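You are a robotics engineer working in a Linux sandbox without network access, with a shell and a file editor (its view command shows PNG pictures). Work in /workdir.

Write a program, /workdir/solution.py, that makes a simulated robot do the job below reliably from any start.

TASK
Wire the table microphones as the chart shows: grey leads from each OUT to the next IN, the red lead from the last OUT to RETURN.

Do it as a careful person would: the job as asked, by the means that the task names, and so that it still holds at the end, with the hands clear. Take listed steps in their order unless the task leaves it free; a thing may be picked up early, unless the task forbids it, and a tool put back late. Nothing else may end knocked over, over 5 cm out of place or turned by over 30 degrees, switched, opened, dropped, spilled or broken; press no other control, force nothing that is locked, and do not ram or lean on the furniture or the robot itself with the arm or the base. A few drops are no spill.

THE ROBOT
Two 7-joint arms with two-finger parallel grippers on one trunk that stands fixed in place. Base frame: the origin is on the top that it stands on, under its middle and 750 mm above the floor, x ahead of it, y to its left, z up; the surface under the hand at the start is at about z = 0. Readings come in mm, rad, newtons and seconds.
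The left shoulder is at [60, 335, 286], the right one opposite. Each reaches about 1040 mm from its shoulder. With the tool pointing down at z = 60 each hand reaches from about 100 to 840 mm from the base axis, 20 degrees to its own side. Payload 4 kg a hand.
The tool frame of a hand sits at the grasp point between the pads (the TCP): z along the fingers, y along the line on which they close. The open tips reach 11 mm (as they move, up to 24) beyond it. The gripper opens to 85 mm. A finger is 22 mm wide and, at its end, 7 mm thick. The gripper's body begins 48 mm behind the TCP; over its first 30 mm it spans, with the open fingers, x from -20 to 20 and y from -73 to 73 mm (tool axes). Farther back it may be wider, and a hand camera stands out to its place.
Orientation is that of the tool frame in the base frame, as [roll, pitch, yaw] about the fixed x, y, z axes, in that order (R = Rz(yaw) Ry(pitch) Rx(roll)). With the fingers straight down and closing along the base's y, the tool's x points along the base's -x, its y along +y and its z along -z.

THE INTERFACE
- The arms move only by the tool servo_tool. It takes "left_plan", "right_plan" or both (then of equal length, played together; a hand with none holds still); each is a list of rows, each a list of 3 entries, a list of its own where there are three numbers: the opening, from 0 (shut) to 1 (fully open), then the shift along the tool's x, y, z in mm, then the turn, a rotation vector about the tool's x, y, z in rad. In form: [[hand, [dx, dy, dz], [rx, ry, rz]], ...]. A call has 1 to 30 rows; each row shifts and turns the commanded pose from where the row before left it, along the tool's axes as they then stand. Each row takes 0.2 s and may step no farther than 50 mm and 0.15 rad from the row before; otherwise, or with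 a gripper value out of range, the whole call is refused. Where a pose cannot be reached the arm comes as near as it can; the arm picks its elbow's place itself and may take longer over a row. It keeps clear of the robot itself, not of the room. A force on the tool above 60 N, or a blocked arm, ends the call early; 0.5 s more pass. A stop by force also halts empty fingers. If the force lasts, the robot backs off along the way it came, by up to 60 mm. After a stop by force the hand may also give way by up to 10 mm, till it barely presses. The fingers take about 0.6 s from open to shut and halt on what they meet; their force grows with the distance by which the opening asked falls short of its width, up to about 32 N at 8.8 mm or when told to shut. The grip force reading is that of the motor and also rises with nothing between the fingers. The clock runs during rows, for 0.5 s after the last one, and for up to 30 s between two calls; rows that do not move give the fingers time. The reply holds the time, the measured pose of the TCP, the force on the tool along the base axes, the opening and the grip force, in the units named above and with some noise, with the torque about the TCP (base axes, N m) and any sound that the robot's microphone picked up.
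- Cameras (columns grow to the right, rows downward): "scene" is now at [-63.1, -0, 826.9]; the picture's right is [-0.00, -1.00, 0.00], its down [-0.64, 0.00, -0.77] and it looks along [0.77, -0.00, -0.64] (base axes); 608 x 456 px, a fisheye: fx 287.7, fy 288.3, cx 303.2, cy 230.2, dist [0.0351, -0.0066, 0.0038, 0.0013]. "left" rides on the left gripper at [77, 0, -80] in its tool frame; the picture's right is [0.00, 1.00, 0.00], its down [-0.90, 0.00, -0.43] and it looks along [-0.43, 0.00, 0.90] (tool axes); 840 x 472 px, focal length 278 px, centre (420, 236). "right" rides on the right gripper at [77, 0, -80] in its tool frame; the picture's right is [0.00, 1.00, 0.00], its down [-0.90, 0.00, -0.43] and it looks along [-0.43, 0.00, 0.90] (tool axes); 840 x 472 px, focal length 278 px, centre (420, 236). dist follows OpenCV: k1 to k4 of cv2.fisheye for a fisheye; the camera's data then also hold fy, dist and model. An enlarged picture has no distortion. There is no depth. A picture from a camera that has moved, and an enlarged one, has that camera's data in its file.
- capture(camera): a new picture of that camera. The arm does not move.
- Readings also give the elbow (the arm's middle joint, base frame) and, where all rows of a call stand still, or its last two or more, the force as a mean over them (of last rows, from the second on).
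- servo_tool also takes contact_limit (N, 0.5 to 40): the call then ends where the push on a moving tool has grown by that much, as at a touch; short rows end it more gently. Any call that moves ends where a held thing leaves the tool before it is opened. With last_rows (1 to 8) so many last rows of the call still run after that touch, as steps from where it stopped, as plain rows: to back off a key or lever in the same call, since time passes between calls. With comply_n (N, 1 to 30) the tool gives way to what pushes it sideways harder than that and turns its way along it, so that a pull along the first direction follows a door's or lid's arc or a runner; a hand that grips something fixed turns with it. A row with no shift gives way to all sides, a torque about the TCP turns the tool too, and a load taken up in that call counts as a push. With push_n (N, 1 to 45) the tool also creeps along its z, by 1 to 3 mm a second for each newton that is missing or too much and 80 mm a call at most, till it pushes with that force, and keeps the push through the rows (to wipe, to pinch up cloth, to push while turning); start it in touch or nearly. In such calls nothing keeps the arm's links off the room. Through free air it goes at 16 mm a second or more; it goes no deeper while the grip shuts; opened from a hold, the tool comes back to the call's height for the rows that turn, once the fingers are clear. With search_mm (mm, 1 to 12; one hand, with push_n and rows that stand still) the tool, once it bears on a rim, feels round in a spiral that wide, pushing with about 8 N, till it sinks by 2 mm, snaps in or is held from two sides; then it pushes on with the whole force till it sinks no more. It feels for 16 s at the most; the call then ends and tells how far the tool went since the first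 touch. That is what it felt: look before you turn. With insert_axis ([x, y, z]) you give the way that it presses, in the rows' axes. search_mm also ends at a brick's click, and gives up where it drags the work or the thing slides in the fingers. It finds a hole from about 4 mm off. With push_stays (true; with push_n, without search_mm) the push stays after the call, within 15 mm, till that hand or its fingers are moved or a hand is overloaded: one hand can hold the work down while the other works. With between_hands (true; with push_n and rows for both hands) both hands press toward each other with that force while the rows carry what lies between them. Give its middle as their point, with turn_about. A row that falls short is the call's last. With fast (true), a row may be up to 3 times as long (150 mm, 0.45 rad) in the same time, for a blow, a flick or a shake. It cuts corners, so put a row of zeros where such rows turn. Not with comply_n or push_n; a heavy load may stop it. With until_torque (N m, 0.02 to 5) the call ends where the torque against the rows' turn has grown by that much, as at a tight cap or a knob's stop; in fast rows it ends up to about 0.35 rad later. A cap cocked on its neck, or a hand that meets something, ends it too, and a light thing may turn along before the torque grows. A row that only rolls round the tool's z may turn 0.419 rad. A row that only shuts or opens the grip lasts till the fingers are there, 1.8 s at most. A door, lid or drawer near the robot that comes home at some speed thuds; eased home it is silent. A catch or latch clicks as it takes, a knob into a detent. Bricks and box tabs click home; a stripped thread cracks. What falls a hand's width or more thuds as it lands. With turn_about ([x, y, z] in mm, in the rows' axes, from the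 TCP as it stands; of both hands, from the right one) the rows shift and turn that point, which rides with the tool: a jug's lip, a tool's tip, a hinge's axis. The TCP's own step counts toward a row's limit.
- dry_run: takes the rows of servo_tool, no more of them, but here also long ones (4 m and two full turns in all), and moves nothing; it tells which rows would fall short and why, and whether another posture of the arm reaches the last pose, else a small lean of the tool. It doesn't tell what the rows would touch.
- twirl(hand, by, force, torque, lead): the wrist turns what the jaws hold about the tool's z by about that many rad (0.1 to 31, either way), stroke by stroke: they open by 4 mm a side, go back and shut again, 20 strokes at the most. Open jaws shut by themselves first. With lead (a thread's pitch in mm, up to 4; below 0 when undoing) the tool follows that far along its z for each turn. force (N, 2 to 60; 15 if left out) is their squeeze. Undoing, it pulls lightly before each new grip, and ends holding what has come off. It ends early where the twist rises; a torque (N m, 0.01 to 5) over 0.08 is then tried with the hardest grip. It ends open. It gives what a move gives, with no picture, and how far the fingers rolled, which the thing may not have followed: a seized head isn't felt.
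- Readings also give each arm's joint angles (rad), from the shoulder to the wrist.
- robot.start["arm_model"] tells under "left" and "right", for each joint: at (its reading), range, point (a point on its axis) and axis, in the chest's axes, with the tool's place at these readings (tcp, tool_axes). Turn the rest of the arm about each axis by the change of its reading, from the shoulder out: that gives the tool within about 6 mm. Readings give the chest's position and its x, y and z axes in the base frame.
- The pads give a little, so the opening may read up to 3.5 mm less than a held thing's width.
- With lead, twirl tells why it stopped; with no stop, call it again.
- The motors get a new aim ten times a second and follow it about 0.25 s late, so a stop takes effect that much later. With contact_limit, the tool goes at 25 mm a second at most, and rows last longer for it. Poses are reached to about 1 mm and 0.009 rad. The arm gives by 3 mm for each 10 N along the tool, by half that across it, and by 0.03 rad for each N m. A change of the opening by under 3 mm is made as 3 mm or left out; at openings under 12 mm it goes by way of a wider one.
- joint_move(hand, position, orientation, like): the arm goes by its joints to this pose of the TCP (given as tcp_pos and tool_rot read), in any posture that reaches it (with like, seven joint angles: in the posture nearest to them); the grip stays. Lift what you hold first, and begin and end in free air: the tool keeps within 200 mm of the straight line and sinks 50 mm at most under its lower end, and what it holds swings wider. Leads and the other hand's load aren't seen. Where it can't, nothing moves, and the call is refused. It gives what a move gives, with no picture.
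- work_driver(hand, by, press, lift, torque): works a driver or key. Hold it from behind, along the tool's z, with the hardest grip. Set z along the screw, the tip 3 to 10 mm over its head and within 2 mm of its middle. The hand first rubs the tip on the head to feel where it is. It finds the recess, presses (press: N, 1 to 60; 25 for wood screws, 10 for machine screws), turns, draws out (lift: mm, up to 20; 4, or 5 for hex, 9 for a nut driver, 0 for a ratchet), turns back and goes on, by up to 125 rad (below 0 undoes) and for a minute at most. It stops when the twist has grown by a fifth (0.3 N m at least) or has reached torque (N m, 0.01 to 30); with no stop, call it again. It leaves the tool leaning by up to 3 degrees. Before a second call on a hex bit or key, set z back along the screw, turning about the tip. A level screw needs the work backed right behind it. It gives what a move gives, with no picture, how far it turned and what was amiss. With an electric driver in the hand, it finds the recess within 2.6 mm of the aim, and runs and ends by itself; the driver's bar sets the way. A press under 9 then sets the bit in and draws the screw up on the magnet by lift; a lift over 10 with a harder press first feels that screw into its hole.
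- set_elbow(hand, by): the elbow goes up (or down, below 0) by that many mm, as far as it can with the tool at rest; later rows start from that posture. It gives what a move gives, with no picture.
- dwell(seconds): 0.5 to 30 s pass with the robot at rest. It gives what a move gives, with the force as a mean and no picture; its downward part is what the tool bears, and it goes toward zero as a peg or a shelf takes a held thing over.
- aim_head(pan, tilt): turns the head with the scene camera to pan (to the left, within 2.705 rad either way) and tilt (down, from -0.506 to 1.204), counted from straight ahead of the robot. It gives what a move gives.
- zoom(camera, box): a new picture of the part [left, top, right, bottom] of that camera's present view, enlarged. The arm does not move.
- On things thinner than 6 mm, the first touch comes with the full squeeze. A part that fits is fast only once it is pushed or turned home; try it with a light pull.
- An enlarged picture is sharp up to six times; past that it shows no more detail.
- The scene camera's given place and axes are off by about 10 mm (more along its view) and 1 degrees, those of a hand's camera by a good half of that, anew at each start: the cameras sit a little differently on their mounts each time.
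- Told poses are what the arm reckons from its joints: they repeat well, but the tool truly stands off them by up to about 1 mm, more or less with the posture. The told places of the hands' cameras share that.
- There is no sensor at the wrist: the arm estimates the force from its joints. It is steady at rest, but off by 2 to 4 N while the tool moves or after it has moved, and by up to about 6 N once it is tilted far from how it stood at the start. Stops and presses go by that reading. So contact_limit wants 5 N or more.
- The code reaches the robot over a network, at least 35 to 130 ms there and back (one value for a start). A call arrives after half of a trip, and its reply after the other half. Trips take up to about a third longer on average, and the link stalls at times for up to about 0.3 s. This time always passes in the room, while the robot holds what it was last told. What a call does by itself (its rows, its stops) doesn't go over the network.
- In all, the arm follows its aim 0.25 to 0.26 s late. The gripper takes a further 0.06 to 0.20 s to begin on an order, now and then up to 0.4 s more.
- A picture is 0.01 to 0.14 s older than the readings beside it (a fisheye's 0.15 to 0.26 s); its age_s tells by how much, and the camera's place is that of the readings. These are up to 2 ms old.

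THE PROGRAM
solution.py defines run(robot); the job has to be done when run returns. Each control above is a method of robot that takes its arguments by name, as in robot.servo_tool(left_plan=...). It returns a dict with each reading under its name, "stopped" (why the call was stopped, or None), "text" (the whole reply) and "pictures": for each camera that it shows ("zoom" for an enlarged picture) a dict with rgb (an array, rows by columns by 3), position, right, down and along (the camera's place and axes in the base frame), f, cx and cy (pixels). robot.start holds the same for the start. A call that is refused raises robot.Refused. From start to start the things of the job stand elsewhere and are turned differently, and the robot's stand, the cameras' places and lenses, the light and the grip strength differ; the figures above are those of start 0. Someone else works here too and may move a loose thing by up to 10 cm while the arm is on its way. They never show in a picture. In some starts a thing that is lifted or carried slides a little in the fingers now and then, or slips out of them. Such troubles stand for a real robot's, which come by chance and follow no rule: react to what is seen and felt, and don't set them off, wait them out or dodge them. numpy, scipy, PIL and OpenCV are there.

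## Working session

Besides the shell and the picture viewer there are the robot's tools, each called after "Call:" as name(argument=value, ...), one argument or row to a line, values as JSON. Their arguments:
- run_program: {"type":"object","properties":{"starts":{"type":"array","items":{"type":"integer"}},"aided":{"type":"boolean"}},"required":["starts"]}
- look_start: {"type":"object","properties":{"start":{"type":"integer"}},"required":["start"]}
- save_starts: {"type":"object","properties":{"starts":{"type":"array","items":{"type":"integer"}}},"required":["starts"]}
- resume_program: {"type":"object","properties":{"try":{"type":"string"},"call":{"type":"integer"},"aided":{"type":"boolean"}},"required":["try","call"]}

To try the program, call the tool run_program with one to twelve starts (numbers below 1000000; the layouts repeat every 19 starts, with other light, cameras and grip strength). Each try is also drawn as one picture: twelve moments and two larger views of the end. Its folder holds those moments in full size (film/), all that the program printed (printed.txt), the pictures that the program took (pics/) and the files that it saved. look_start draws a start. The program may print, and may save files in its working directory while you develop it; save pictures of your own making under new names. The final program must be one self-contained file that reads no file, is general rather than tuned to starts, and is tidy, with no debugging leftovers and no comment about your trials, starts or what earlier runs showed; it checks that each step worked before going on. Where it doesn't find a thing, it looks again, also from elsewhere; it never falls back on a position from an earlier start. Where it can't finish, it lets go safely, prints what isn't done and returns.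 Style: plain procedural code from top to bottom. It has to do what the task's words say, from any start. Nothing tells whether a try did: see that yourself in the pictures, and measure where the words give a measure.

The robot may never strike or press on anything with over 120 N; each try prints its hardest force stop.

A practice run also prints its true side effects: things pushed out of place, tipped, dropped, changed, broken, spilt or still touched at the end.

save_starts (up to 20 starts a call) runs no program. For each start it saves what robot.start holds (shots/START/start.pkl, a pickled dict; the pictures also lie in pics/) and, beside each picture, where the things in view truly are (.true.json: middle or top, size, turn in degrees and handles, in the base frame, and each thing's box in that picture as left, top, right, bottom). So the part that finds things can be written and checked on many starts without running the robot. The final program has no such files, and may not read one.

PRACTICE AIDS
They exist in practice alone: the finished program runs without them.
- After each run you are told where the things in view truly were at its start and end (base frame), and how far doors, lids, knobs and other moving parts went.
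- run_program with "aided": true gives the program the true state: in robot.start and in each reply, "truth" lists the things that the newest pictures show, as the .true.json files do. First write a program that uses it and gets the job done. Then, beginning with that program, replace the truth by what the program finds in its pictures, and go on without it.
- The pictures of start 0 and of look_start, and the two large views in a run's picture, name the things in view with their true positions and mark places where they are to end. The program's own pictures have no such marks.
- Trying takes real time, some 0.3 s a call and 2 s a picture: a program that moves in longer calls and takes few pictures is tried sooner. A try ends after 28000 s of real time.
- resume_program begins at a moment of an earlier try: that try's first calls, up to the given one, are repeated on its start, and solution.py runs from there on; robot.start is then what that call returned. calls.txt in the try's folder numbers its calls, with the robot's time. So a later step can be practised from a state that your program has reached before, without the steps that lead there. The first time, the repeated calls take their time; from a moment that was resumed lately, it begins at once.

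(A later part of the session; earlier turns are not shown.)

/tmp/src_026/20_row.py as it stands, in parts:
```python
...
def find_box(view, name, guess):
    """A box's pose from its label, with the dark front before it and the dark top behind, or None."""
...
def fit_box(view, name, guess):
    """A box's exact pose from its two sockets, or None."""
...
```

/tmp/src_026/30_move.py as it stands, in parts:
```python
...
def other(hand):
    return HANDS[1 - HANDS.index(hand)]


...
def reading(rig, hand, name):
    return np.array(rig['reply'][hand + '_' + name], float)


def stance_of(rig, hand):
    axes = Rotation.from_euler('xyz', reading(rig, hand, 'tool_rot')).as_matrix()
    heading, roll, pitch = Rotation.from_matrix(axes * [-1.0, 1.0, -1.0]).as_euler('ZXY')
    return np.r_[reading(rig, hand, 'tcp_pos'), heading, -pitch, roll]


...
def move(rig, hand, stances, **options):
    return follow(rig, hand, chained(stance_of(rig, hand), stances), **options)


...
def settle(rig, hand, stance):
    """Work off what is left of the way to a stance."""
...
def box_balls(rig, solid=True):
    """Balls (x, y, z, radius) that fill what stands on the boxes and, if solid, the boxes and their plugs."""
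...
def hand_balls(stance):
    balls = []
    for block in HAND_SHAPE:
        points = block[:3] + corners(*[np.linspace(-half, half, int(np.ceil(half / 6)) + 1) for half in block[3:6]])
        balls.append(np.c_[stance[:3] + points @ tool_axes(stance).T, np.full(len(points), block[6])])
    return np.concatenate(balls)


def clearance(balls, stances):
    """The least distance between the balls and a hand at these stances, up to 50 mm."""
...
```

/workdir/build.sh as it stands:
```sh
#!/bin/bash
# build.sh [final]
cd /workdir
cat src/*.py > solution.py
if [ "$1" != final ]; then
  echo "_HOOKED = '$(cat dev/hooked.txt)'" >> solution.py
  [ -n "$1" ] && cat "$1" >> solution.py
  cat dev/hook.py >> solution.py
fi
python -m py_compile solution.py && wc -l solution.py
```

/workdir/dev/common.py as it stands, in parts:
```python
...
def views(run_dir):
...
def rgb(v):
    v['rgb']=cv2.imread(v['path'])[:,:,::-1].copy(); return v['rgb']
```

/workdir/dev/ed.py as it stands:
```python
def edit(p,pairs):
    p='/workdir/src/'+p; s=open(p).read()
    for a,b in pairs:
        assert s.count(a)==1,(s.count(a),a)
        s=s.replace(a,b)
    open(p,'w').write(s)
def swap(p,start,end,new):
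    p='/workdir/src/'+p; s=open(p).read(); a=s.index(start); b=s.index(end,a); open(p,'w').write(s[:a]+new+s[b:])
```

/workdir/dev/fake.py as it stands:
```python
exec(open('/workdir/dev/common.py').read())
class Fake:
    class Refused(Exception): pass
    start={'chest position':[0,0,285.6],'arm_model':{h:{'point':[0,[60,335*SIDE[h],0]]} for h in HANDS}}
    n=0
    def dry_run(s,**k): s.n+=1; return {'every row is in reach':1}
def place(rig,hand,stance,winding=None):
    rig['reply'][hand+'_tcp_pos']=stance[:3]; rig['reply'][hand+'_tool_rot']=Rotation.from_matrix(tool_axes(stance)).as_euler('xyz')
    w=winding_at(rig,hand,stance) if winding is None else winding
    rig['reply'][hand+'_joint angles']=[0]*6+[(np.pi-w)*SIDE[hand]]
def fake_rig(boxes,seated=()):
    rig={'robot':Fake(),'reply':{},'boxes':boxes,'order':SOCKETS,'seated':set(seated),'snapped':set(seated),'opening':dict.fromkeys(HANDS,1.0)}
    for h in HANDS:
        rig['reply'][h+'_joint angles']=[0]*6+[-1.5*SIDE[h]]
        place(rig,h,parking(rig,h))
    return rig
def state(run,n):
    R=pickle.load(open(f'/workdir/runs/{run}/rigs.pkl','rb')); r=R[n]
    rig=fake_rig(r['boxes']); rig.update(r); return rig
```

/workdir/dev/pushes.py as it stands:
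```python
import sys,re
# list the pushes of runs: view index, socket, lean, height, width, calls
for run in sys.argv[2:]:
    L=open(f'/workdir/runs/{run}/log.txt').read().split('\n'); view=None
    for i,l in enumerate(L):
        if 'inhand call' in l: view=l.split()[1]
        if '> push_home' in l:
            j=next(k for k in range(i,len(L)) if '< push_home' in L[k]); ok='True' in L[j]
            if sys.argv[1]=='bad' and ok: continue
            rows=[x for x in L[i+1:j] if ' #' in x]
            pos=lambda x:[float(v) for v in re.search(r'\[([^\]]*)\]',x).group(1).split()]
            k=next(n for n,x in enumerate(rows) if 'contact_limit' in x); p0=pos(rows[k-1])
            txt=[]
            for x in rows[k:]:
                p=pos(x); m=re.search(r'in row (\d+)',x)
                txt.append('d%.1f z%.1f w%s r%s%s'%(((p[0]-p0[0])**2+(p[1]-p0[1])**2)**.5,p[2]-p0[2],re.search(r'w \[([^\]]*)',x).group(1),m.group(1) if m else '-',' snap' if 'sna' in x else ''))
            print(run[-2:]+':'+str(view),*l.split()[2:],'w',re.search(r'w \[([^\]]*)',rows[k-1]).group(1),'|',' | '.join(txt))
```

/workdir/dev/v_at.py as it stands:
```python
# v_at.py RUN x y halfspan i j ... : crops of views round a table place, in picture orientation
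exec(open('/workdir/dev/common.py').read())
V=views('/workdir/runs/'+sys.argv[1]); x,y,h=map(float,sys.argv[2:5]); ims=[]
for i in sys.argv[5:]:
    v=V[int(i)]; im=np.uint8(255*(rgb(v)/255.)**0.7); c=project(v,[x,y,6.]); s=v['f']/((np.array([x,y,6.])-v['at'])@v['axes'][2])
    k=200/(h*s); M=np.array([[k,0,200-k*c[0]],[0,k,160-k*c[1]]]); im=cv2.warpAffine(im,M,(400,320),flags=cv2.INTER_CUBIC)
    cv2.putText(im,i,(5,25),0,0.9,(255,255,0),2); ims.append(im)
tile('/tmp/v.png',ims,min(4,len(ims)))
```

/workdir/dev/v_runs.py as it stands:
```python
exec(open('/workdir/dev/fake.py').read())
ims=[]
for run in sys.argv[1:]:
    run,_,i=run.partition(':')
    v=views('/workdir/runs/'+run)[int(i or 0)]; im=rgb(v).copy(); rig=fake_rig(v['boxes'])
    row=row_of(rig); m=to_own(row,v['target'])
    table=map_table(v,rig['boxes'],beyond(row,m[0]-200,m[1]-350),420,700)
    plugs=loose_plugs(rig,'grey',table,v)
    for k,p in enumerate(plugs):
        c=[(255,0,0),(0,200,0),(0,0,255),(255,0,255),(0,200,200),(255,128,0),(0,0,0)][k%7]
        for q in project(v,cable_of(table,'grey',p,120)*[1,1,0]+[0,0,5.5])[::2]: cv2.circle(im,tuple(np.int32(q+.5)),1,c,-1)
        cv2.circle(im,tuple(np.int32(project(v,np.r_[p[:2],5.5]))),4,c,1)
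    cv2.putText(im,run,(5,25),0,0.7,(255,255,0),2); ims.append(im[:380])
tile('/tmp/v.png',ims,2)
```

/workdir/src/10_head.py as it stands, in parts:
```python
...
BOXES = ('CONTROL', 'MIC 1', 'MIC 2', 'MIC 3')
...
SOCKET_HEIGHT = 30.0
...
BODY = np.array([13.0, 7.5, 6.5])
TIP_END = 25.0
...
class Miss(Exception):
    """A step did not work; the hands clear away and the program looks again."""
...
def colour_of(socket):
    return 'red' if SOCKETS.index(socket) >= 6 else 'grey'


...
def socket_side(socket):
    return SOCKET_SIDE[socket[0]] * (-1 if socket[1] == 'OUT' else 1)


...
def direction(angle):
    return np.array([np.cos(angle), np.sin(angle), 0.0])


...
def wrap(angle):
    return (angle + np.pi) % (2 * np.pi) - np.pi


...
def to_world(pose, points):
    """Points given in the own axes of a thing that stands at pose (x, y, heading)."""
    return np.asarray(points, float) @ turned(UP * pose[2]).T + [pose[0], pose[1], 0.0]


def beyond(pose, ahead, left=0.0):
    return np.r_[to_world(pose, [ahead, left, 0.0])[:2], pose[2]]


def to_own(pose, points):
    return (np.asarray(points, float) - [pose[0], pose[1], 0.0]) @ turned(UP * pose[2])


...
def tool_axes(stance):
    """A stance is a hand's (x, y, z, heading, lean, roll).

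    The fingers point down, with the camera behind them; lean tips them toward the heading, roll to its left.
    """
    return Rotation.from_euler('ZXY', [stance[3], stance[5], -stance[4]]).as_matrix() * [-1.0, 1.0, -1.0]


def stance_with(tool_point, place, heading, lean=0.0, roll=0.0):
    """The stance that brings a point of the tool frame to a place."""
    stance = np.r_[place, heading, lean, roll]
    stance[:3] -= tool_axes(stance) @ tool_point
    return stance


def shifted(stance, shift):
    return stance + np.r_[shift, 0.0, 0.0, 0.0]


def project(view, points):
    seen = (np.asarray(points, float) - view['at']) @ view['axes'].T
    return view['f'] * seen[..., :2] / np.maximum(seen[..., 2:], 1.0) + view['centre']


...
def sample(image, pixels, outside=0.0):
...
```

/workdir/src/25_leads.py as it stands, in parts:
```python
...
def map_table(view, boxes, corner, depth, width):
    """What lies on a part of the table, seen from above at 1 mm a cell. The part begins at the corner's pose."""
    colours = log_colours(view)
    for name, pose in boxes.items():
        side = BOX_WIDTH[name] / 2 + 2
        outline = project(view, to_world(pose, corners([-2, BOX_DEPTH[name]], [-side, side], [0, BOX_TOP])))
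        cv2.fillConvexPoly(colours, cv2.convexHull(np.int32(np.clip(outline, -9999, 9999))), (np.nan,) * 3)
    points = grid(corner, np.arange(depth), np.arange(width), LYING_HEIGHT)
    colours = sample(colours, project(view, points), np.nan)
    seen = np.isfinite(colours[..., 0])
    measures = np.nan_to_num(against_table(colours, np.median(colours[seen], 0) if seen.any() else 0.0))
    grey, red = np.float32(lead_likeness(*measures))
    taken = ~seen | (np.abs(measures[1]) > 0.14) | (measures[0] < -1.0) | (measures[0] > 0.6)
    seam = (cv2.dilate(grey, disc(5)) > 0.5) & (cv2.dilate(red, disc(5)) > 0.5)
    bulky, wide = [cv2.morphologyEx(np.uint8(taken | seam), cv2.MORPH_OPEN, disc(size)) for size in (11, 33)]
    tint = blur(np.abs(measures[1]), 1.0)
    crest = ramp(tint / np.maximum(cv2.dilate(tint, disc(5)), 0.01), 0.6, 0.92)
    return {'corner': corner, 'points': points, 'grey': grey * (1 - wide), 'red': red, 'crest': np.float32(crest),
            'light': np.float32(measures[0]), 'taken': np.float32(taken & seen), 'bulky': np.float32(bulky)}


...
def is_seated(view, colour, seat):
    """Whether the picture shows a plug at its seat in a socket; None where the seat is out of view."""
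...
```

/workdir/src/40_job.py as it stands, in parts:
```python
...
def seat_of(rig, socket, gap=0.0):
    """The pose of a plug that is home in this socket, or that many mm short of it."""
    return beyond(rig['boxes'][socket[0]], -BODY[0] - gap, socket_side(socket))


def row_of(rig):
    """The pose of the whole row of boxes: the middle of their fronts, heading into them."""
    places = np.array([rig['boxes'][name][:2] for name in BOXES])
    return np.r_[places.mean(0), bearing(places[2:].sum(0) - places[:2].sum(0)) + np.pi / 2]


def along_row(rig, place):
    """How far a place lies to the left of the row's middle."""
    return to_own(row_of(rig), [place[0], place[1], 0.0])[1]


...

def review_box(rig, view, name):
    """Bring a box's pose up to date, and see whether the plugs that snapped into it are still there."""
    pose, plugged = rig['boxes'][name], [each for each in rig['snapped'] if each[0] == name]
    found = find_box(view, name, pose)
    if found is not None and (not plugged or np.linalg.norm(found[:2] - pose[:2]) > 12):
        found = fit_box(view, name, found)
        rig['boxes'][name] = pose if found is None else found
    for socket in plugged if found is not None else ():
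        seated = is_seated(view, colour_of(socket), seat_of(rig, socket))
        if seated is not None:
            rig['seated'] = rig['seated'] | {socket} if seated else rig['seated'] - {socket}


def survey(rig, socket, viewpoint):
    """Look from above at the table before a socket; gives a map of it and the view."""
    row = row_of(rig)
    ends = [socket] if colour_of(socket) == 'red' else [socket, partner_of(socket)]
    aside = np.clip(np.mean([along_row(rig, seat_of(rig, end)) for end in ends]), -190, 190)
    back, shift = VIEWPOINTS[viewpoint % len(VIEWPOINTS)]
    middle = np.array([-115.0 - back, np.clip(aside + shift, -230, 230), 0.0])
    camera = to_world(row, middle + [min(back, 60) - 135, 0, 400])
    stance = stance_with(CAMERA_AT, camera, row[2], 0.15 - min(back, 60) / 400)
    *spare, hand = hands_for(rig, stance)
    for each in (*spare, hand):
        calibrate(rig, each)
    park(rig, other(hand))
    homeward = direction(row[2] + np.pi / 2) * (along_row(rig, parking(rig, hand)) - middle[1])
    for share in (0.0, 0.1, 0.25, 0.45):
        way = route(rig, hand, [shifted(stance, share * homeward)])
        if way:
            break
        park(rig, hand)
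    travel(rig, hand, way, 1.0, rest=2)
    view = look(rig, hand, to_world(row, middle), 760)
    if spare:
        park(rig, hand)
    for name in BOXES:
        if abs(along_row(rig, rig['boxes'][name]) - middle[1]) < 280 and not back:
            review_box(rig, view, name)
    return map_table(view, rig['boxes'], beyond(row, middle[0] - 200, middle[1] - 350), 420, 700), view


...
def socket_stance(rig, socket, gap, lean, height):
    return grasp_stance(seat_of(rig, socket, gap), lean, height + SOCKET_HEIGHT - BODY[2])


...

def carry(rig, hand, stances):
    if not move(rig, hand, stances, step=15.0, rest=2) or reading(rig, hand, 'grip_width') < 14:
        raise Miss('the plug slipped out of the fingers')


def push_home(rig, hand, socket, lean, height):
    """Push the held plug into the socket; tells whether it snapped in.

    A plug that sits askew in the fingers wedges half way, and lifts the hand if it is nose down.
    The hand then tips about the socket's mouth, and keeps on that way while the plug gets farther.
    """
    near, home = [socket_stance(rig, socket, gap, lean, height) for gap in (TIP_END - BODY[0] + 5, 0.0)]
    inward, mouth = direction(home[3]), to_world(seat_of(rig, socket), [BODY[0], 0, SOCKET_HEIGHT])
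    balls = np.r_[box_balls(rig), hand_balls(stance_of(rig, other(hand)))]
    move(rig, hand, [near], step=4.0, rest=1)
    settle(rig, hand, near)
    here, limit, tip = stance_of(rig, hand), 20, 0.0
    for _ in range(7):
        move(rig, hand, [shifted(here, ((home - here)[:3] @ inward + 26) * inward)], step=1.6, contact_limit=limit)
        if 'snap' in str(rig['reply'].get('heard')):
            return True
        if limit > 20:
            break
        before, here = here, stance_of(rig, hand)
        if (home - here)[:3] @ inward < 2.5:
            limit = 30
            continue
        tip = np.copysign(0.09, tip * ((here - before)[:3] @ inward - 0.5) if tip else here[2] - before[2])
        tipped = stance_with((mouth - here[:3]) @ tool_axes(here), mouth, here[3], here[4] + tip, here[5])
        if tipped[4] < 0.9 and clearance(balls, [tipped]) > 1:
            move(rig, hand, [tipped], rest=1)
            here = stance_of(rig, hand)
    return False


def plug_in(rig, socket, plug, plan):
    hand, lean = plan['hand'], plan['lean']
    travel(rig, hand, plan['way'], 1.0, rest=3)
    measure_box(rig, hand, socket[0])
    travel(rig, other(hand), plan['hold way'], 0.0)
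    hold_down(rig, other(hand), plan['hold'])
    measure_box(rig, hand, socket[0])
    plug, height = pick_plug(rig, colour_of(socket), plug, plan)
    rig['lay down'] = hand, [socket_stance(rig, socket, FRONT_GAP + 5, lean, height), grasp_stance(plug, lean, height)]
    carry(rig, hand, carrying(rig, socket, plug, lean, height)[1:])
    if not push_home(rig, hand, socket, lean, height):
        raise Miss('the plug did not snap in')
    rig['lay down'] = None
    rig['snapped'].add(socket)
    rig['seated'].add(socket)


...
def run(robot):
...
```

```bash
cd /workdir; python dev/pushes.py all $(ls runs | grep "^029_\|^030_") > /tmp/p.txt; grep -c . /tmp/p.txt; awk -F'|' 'NF>2' /tmp/p.txt | cut -c1-200; echo; awk -F'|' 'NF==2{print $2}' /tmp/p.txt | awk '{print int(substr($1,2))}' | sort -n | uniq -c | tr '\n' ';'; echo; awk '/> serve \(MIC 1,OUT\) 2 /{c=1} /> serve \(MIC 1,OUT\) 3 /{c=0} c' runs/029_start30/log.txt | grep "look.*survey\|< choose_plug\|contact_limit=5" | sed 's/ el \[.*q \[[^]]*\]//' | cut -c1-120;  python dev/v_at.py 029_start30 330 70 170 $(awk '/> serve \(MIC 1,OUT\) 1 /{c=1} c' runs/029_start30/log.txt | grep "look.*survey" | awk '{print $2}' | head -14 | tr '\n' ' ' | cut -d' ' -f1-8,10,12,13,14)
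```

```text
94
30:None right (MIC 1,OUT) 0.25 2.39 w 15.1 | d12.7 z0.5 w0 r9 | d11.5 z-2.1 w0 r- | d25.1 z-2.8 w0 r18 | d31.2 z-4.1 w0 r-
34:None left (MIC 2,IN) 0.25 2.19 w 15.2 | d16.2 z0.9 w14.8 r19 | d26.8 z0.1 w15.2 r17 snap
36:None right (MIC 1,OUT) 0.25 2.49 w 14.7 | d14.2 z-1.5 w14.7 r18 | d19.3 z-1.7 w14.7 r14
36:None left (MIC 1,IN) 0.25 2.09 w 15.1 | d6.4 z-1.8 w15.1 r12 | d8.2 z2.4 w15.1 r- | d15.4 z3.2 w15.1 r13 | d24.7 z3.8 w14.7 r17 snap
35:None left (MIC 3,IN) 0.25 1.79 w 15.1 | d12.3 z-0.2 w15.1 r16 | d13.6 z1.5 w14.8 r- | d13.8 z1.2 w14.8 r10 | d11.9 z-1.4 w14.8 r- | d17.0 z-1.1 w14.8 r12 snap
54:None left (CONTROL,OUT) 0.25 1.99 w 14.7 | d13.9 z-1.0 w14.7 r18 | d14.9 z1.5 w14.7 r- | d15.8 z1.5 w15 r10 | d21.5 z1.7 w15 r- snap

      1 12;      1 15;      4 16;     28 17;     25 18;     24 19;      3 20;      1 21;      1 22;
  look 13 survey call 110
  look 14 survey call 115
  < choose_plug ([388.6 2.62 -0.18],[362 6.75 3.17 359 6.67 3.17 ..],True)
    #124 L 7 contact_limit=5 [285.5 41.2 29.5] F [1 -3 -0] w [3.2]  
  look 15 survey call 131
  < choose_plug (None,[362 46.37 9.68 359.1 45.6 9.68 ..],False)
    #140 L 7 contact_limit=5 [314.4 60.5 29.9] F [3 1 -0] w [2.4] stopped in row 3 (left hand): LIMIT 
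  look 16 survey call 147
  < choose_plug (None,[361.4 48.69 9.63 358.5 48.06 9.63 ..],False)
    #157 L 7 contact_limit=5 [312.2 67 29.8] F [3 0 0] w [2.4] stopped in row 4 (left hand): LIMIT 
  look 17 survey call 164
  < choose_plug (None,[357.9 51.01 9.63 355 50.39 9.63 ..],False)
    #172 L 7 contact_limit=5 [310.9 71.9 30.4] F [3 0 0] w [2.4] stopped in row 4 (left hand): LIMIT 
  look 18 survey call 179
  < choose_plug (None,[355 51.08 9.53 352 50.75 9.53 ..],False)
    #187 L 7 contact_limit=5 [307.8 75.6 29.1] F [4 -0 0] w [2.4] stopped in row 4 (left hand): LIMIT 
  look 19 survey call 194
  < choose_plug (None,[355.4 51.33 9.53 352.4 51 9.53 ..],False)
    #204 L 7 contact_limit=5 [307.4 77.2 28.8] F [3 0 1] w [2] stopped in row 4 (left hand): LIMIT 
  look 20 survey call 211
  < choose_plug (None,[357.7 53.27 9.53 354.7 52.94 9.53 ..],False)
    #219 L 7 contact_limit=5 [310.5 70.8 29.3] F [3 1 -0] w [2.4] stopped in row 3 (left hand): LIMIT 
  look 21 survey call 226
  < choose_plug (None,[356.3 53.7 9.58 353.4 53.22 9.58 ..],False)
    #234 L 7 contact_limit=5 [309.9 71.7 30.2] F [4 1 1] w [2.4] stopped in row 3 (left hand): LIMIT 
  look 22 survey call 241
  < choose_plug (None,[355.6 52.77 9.53 352.7 52.44 9.53 ..],False)
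    #249 L 7 contact_limit=5 [309.4 75 29.6] F [2 0 1] w [2.4] stopped in row 3 (left hand): LIMIT 
  look 23 survey call 256
  < choose_plug (None,[354.5 53.56 9.48 351.5 53.38 9.43 ..],False)
    #268 L 7 contact_limit=5 [308.4 74.3 29.4] F [3 0 -0] w [2.4] stopped in row 3 (left hand): LIMIT 
  look 24 survey call 275
  < choose_plug (None,[354.4 53.79 9.53 351.4 53.46 9.53 ..],False)
    #283 L 7 contact_limit=5 [307 75.6 30] F [-0 1 -1] w [2.4] stopped in row 3 (left hand): LIMIT pop
  look 25 survey call 290
  < choose_plug ([394.7 56.61 -0.35],[367.5 66.28 2.64 364.7 67.31 2.79 ..],True)
```

View /tmp/v.png

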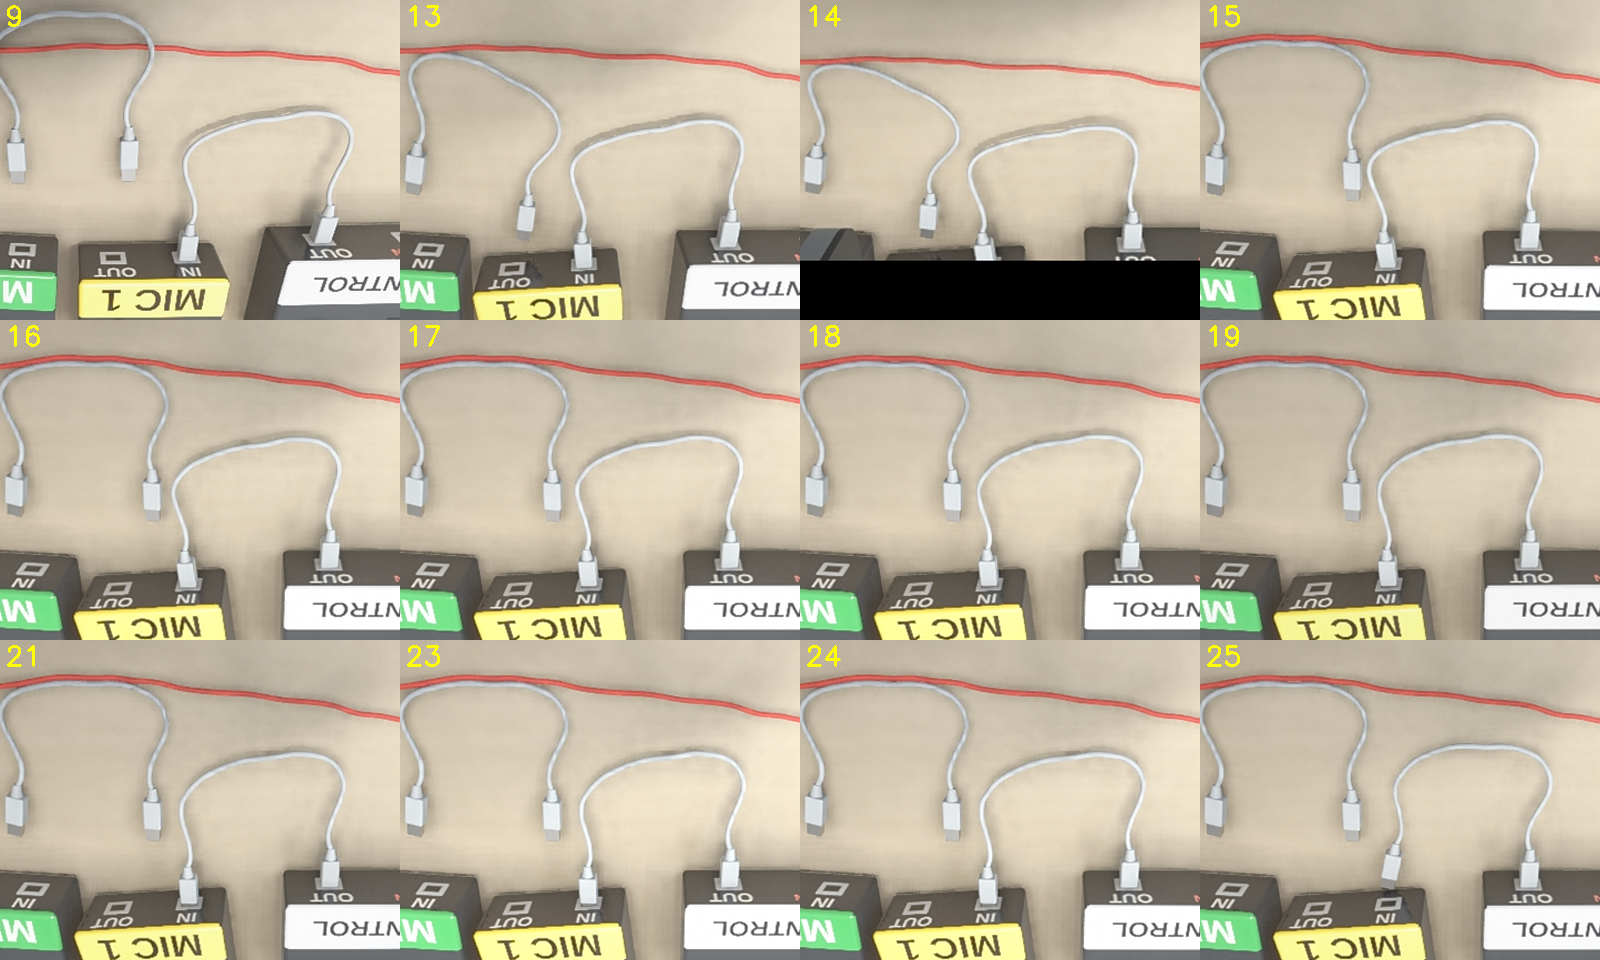

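```bash
cd /workdir; cat > /tmp/a.py <<'E'
exec(open('/workdir/dev/fake.py').read())
from multiprocessing import Pool
def job(run):
    out=[]
    for i,v in enumerate(views(run)):
        if v['tag']!='survey' or not v['seated']: continue
        rgb(v); rig=fake_rig(v['boxes']); row=row_of(rig); m=to_own(row,v['target'])
        if abs(m[0]+115)>1: continue
        for name in BOXES:
            pl=[s for s in v['seated'] if s[0]==name]
            if not pl or abs(along_row(rig,rig['boxes'][name])-m[1])>=280: continue
            pose=v['boxes'][name]; f=find_box(v,name,pose)
            if f is None: out.append((run[-11:],i,name,len(pl),None,None,None)); continue
            g=fit_box(v,name,f)
            d=lambda q: np.r_[to_own(pose,q*[1,1,0])[:2],wrap(q[2]-pose[2])*100]
            S=[[is_seated(v,colour_of(s),beyond(q,-13,socket_side(s))) if q is not None else None for q in (pose,f,g)] for s in pl]
            out.append((run[-11:],i,name,len(pl),d(f),None if g is None else d(g),S))
        del v['rgb']
    return out
R=sum(Pool(8).map(job,sorted(glob.glob('/workdir/runs/029_*')+glob.glob('/workdir/runs/026_*')+glob.glob('/workdir/runs/030_*'))),[])
pickle.dump(R,open('/tmp/R.pkl','wb'))
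print(len(R),'no label',sum(r[4] is None for r in R))
for n in (1,2):
    Q=[r for r in R if r[3]==n and r[4] is not None]; F=np.array([r[4] for r in Q]); G=np.array([r[5] for r in Q if r[5] is not None])
    print(n,len(Q),'label',np.percentile(F,[1,10,50,90,99],0).T.round(1).tolist()); print('  fit',len(G),np.percentile(G,[1,10,50,90,99],0).T.round(1).tolist() if len(G) else '')
import collections
print(collections.Counter(tuple(str(x) for x in s) for r in R if r[6] for s in r[6]))
for r in R:
    if r[6] and any(s[0]==False for s in r[6]): print(r)
E
nproc; time python /tmp/a.py
```

```text
2
532 no label 0
1 207 label [[-6.0, -4.0, -2.0, 0.0, 4.0], [-5.9, -4.0, 0.0, 2.0, 4.0], [0.0, 0.0, 0.0, 0.0, 3.8]]
  fit 207 [[-3.2, -2.0, -0.4, 3.9, 6.0], [-3.8, -2.1, -0.2, 1.1, 2.0], [-1.5, -0.7, 0.0, 3.1, 9.9]]
2 325 label [[-6.0, -6.0, -4.0, 0.0, 2.0], [-4.0, -2.0, -0.0, 2.0, 4.0], [0.0, 0.0, 0.0, 0.0, 4.0]]
  fit 44 [[-2.4, -1.6, 7.0, 12.3, 14.3], [-11.8, -9.9, -2.0, 0.5, 10.6], [-5.0, -1.4, -0.3, 0.5, 1.4]]
Counter({('True', 'True', 'None'): 562, ('True', 'True', 'True'): 273, ('True', 'True', 'False'): 21, ('False', 'True', 'True'): 1})
('029_start30', 13, 'MIC 1', 1, array([ 4., -8.,  8.]), array([ 8.73, -7.83,  8.43]), [[np.False_, np.True_, np.True_]])
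real	2m40.693s
user	4m41.359s
sys	0m15.007s
```

```bash
cd /workdir; grep -l " pop" runs/02[2-9]*/log.txt runs/03*/log.txt; cat > /tmp/e.py <<'E'
exec(open('dev/ed.py').read())
swap('40_job.py','def review_box(','def survey(','''def review_box(rig, view, name, in_doubt):
    """Bring a box's pose up to date, and see whether the plugs that snapped into it are still there."""
    pose, plugged = rig['boxes'][name], [each for each in rig['snapped'] if each[0] == name]
    found = find_box(view, name, pose)
    if found is None:
        return
    for socket in plugged:
        seated = is_seated(view, colour_of(socket), beyond(found, -BODY[0], socket_side(socket)))
        if seated is not None:
            rig['seated'] = rig['seated'] | {socket} if seated else rig['seated'] - {socket}
    filled, moved = len(rig['seated'].intersection(plugged)), np.linalg.norm(found[:2] - pose[:2]) > 12
    if filled < 2 and (in_doubt or moved or not filled):
        fitted = fit_box(view, name, found)
        rig['boxes'][name] = pose if fitted is None else fitted
    elif moved:
        rig['boxes'][name] = found


''')
edit('40_job.py',[("review_box(rig, view, name)\n    return","review_box(rig, view, name, viewpoint > 0)\n    return")])
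swap('40_job.py','def push_home(','def plug_in(','''def push_home(rig, hand, socket, lean, height):
    """Push the held plug into the socket till it snaps in.

    A plug that sits askew in the fingers wedges half way, and lifts the hand if it is nose down.
    The hand then tips about the socket's mouth, and keeps on that way while the plug gets farther.
    """
    short, tip = TIP_END - BODY[0] + 5, 0.0
    near, home = [socket_stance(rig, socket, gap, lean, height) for gap in (short, 0.0)]
    inward, mouth = direction(home[3]), to_world(seat_of(rig, socket), [BODY[0], 0, SOCKET_HEIGHT])
    body_front = (mouth - home[:3]) @ tool_axes(home)
    balls = np.r_[box_balls(rig), hand_balls(stance_of(rig, other(hand)))]
    move(rig, hand, [near], step=4.0, rest=1)
    settle(rig, hand, near)
    for limit in (20, 20, 20, 20, 30, 30):
        start, before = stance_of(rig, hand), short
        move(rig, hand, [shifted(start, (short + 26) * inward)], step=1.6, contact_limit=limit if short > 1.5 else 30)
        if 'snap' in str(rig['reply'].get('heard')):
            return
        check_grip(rig, hand)
        if short <= 1.5:
            break
        here = stance_of(rig, hand)
        short = (mouth - here[:3] - tool_axes(here) @ body_front) @ inward
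        tip = np.copysign(0.09, tip * (before - short - 0.5) if tip else here[2] - start[2])
        tipped = stance_with((mouth - here[:3]) @ tool_axes(here), mouth, here[3], here[4] + tip, here[5])
        if short > 1.5 and tipped[4] < 0.9 and clearance(balls, [tipped]) > 1:
            move(rig, hand, [tipped], rest=1)
    raise Miss('the plug did not snap in')


''')
swap('40_job.py','def carry(rig','def push_home(','''def check_grip(rig, hand):
    if reading(rig, hand, 'grip_width') < 14:
        raise Miss('the plug slipped out of the fingers')


def carry(rig, hand, stances):
    arrived = move(rig, hand, stances, step=15.0, rest=2)
    check_grip(rig, hand)
    if not arrived:
        raise Miss('the plug was held up on its way')


''')
edit('40_job.py',[("""    if not push_home(rig, hand, socket, lean, height):
        raise Miss('the plug did not snap in')
""","""    push_home(rig, hand, socket, lean, height)
""")])
s=open('dev/pushes.py').read().replace("ok='True' in L[j]","ok='MISS' not in L[j] and 'False' not in L[j]").replace("if '< push_home' in L[k])","if '< push_home' in L[k] or 'snap' in L[k-1])")
open('dev/pushes.py','w').write(s)
E
python /tmp/e.py; ./build.sh; awk '/> serve \(MIC 3,IN\) 1 /{c=1} c' runs/026_start27/log.txt | grep "> serve\|look.*survey\|< choose_plug\|> pull\|> shift\|MISS\|< plan_[pcfi]" | cut -c1-120 | head -60
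```

```text
runs/023_start10/log.txt
runs/023_start16/log.txt
runs/029_start30/log.txt
1426 solution.py
> serve (MIC 3,IN) 1 0
  look 1 survey call 15
  < choose_plug ([-119.6 87.75 1.57],[-119.6 63.56 5.46 -118.3 60.85 5.16 ..],True)
  < plan_pull None
  < plan_clearing {}
  > shift_plug grey [198.2 -8.88 4.88]
> serve (MIC 3,IN) 2 0
  look 3 survey call 29
  < choose_plug ([-119.2 90.85 1.57],[-119.2 65.85 4.71 -119.2 62.85 4.71 ..],True)
  < plan_pull None
  < plan_insertion None
  < plan_fetching None
  < plan_pull None
< serve MISS the lead lies where no hand can take it
> serve (MIC 3,IN) 3 1
  look 4 survey call 146
  < choose_plug ([151.2 13.49 4.71],[153.2 42.49 7.85 153.7 45.45 7.7 ..],True)
  < plan_insertion None
    < plan_insertion {}
  < plan_fetching {}
  > shift_plug grey [151.2 13.49 4.71]
> serve (MIC 3,IN) 4 0
  look 6 survey call 165
  < choose_plug ([-119.3 85.55 1.57],[-117.4 60.55 4.71 -117.4 57.55 4.71 ..],True)
  < plan_pull None
  < plan_insertion None
  < plan_fetching None
  < plan_pull None
< serve MISS the lead lies where no hand can take it
> serve (MIC 3,IN) 5 1
  look 7 survey call 282
  < choose_plug ([197.9 -4.09 4.71],[200 24.91 7.85 200 27.91 7.85 ..],True)
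  < plan_insertion {}
> serve (MIC 2,OUT) 1 0
  look 12 survey call 311
  < choose_plug ([286.2 12.8 5.06],[278.5 35.96 8.4 277.1 38.6 8.35 ..],True)
  < plan_insertion {}
> serve (MIC 2,IN) 1 0
  look 17 survey call 340
  < choose_plug ([367.7 -4.01 5.05],[358.8 21.47 8.15 357.9 24.35 8.15 ..],True)
  < plan_insertion {}
> serve (MIC 1,OUT) 1 0
  look 22 survey call 371
  < choose_plug ([449.9 32.43 5.23],[436 53.56 8.57 434.1 55.82 8.57 ..],True)
  < plan_insertion {}
> serve (MIC 1,IN) 1 0
  look 27 survey call 401
  < choose_plug ([576.3 -2.96 4.88],[571.8 25.65 8.02 571.3 28.61 8.02 ..],True)
  < plan_insertion {}
> serve (CONTROL,OUT) 1 0
  look 32 survey call 431
  < choose_plug ([661 17.45 5.4],[645.7 36.14 8.6 643.5 38.24 8.65 ..],True)
  < plan_insertion {}
> serve (MIC 3,OUT) 1 0
  look 37 survey call 458
  < choose_plug ([116.3 13.32 4.88],[111.6 41.89 8.08 111.1 44.85 8.03 ..],True)
  < plan_insertion None
  < plan_insertion {}
    < plan_insertion {}
  < plan_fetching {}
```

```bash
cd /workdir; python dev/v_runs.py 026_start27:1 026_start27:3
```

```text
(no output)
```

View /tmp/v.png

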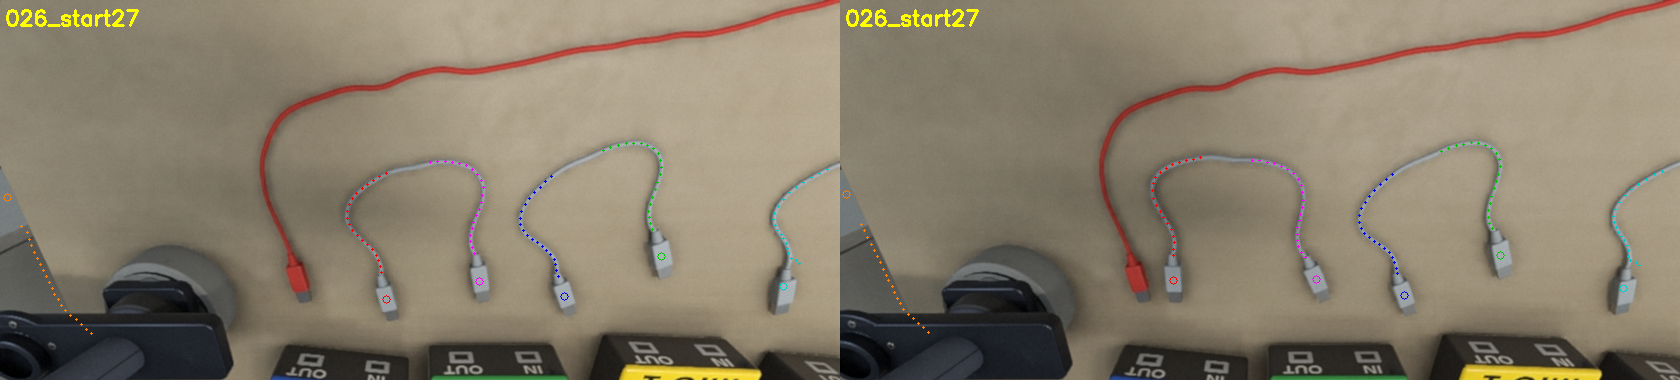

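```bash
cd /workdir; cat > /tmp/e.py <<'E'
exec(open('dev/ed.py').read())
edit('25_leads.py',[("""    colours = sample(colours, project(view, points), np.nan)
    seen =""","""    colours = np.where(points[..., :1] > 0, sample(colours, project(view, points), np.nan), np.nan)
    seen =""")])
E
python /tmp/e.py; ./build.sh
```

```text
1426 solution.py
```

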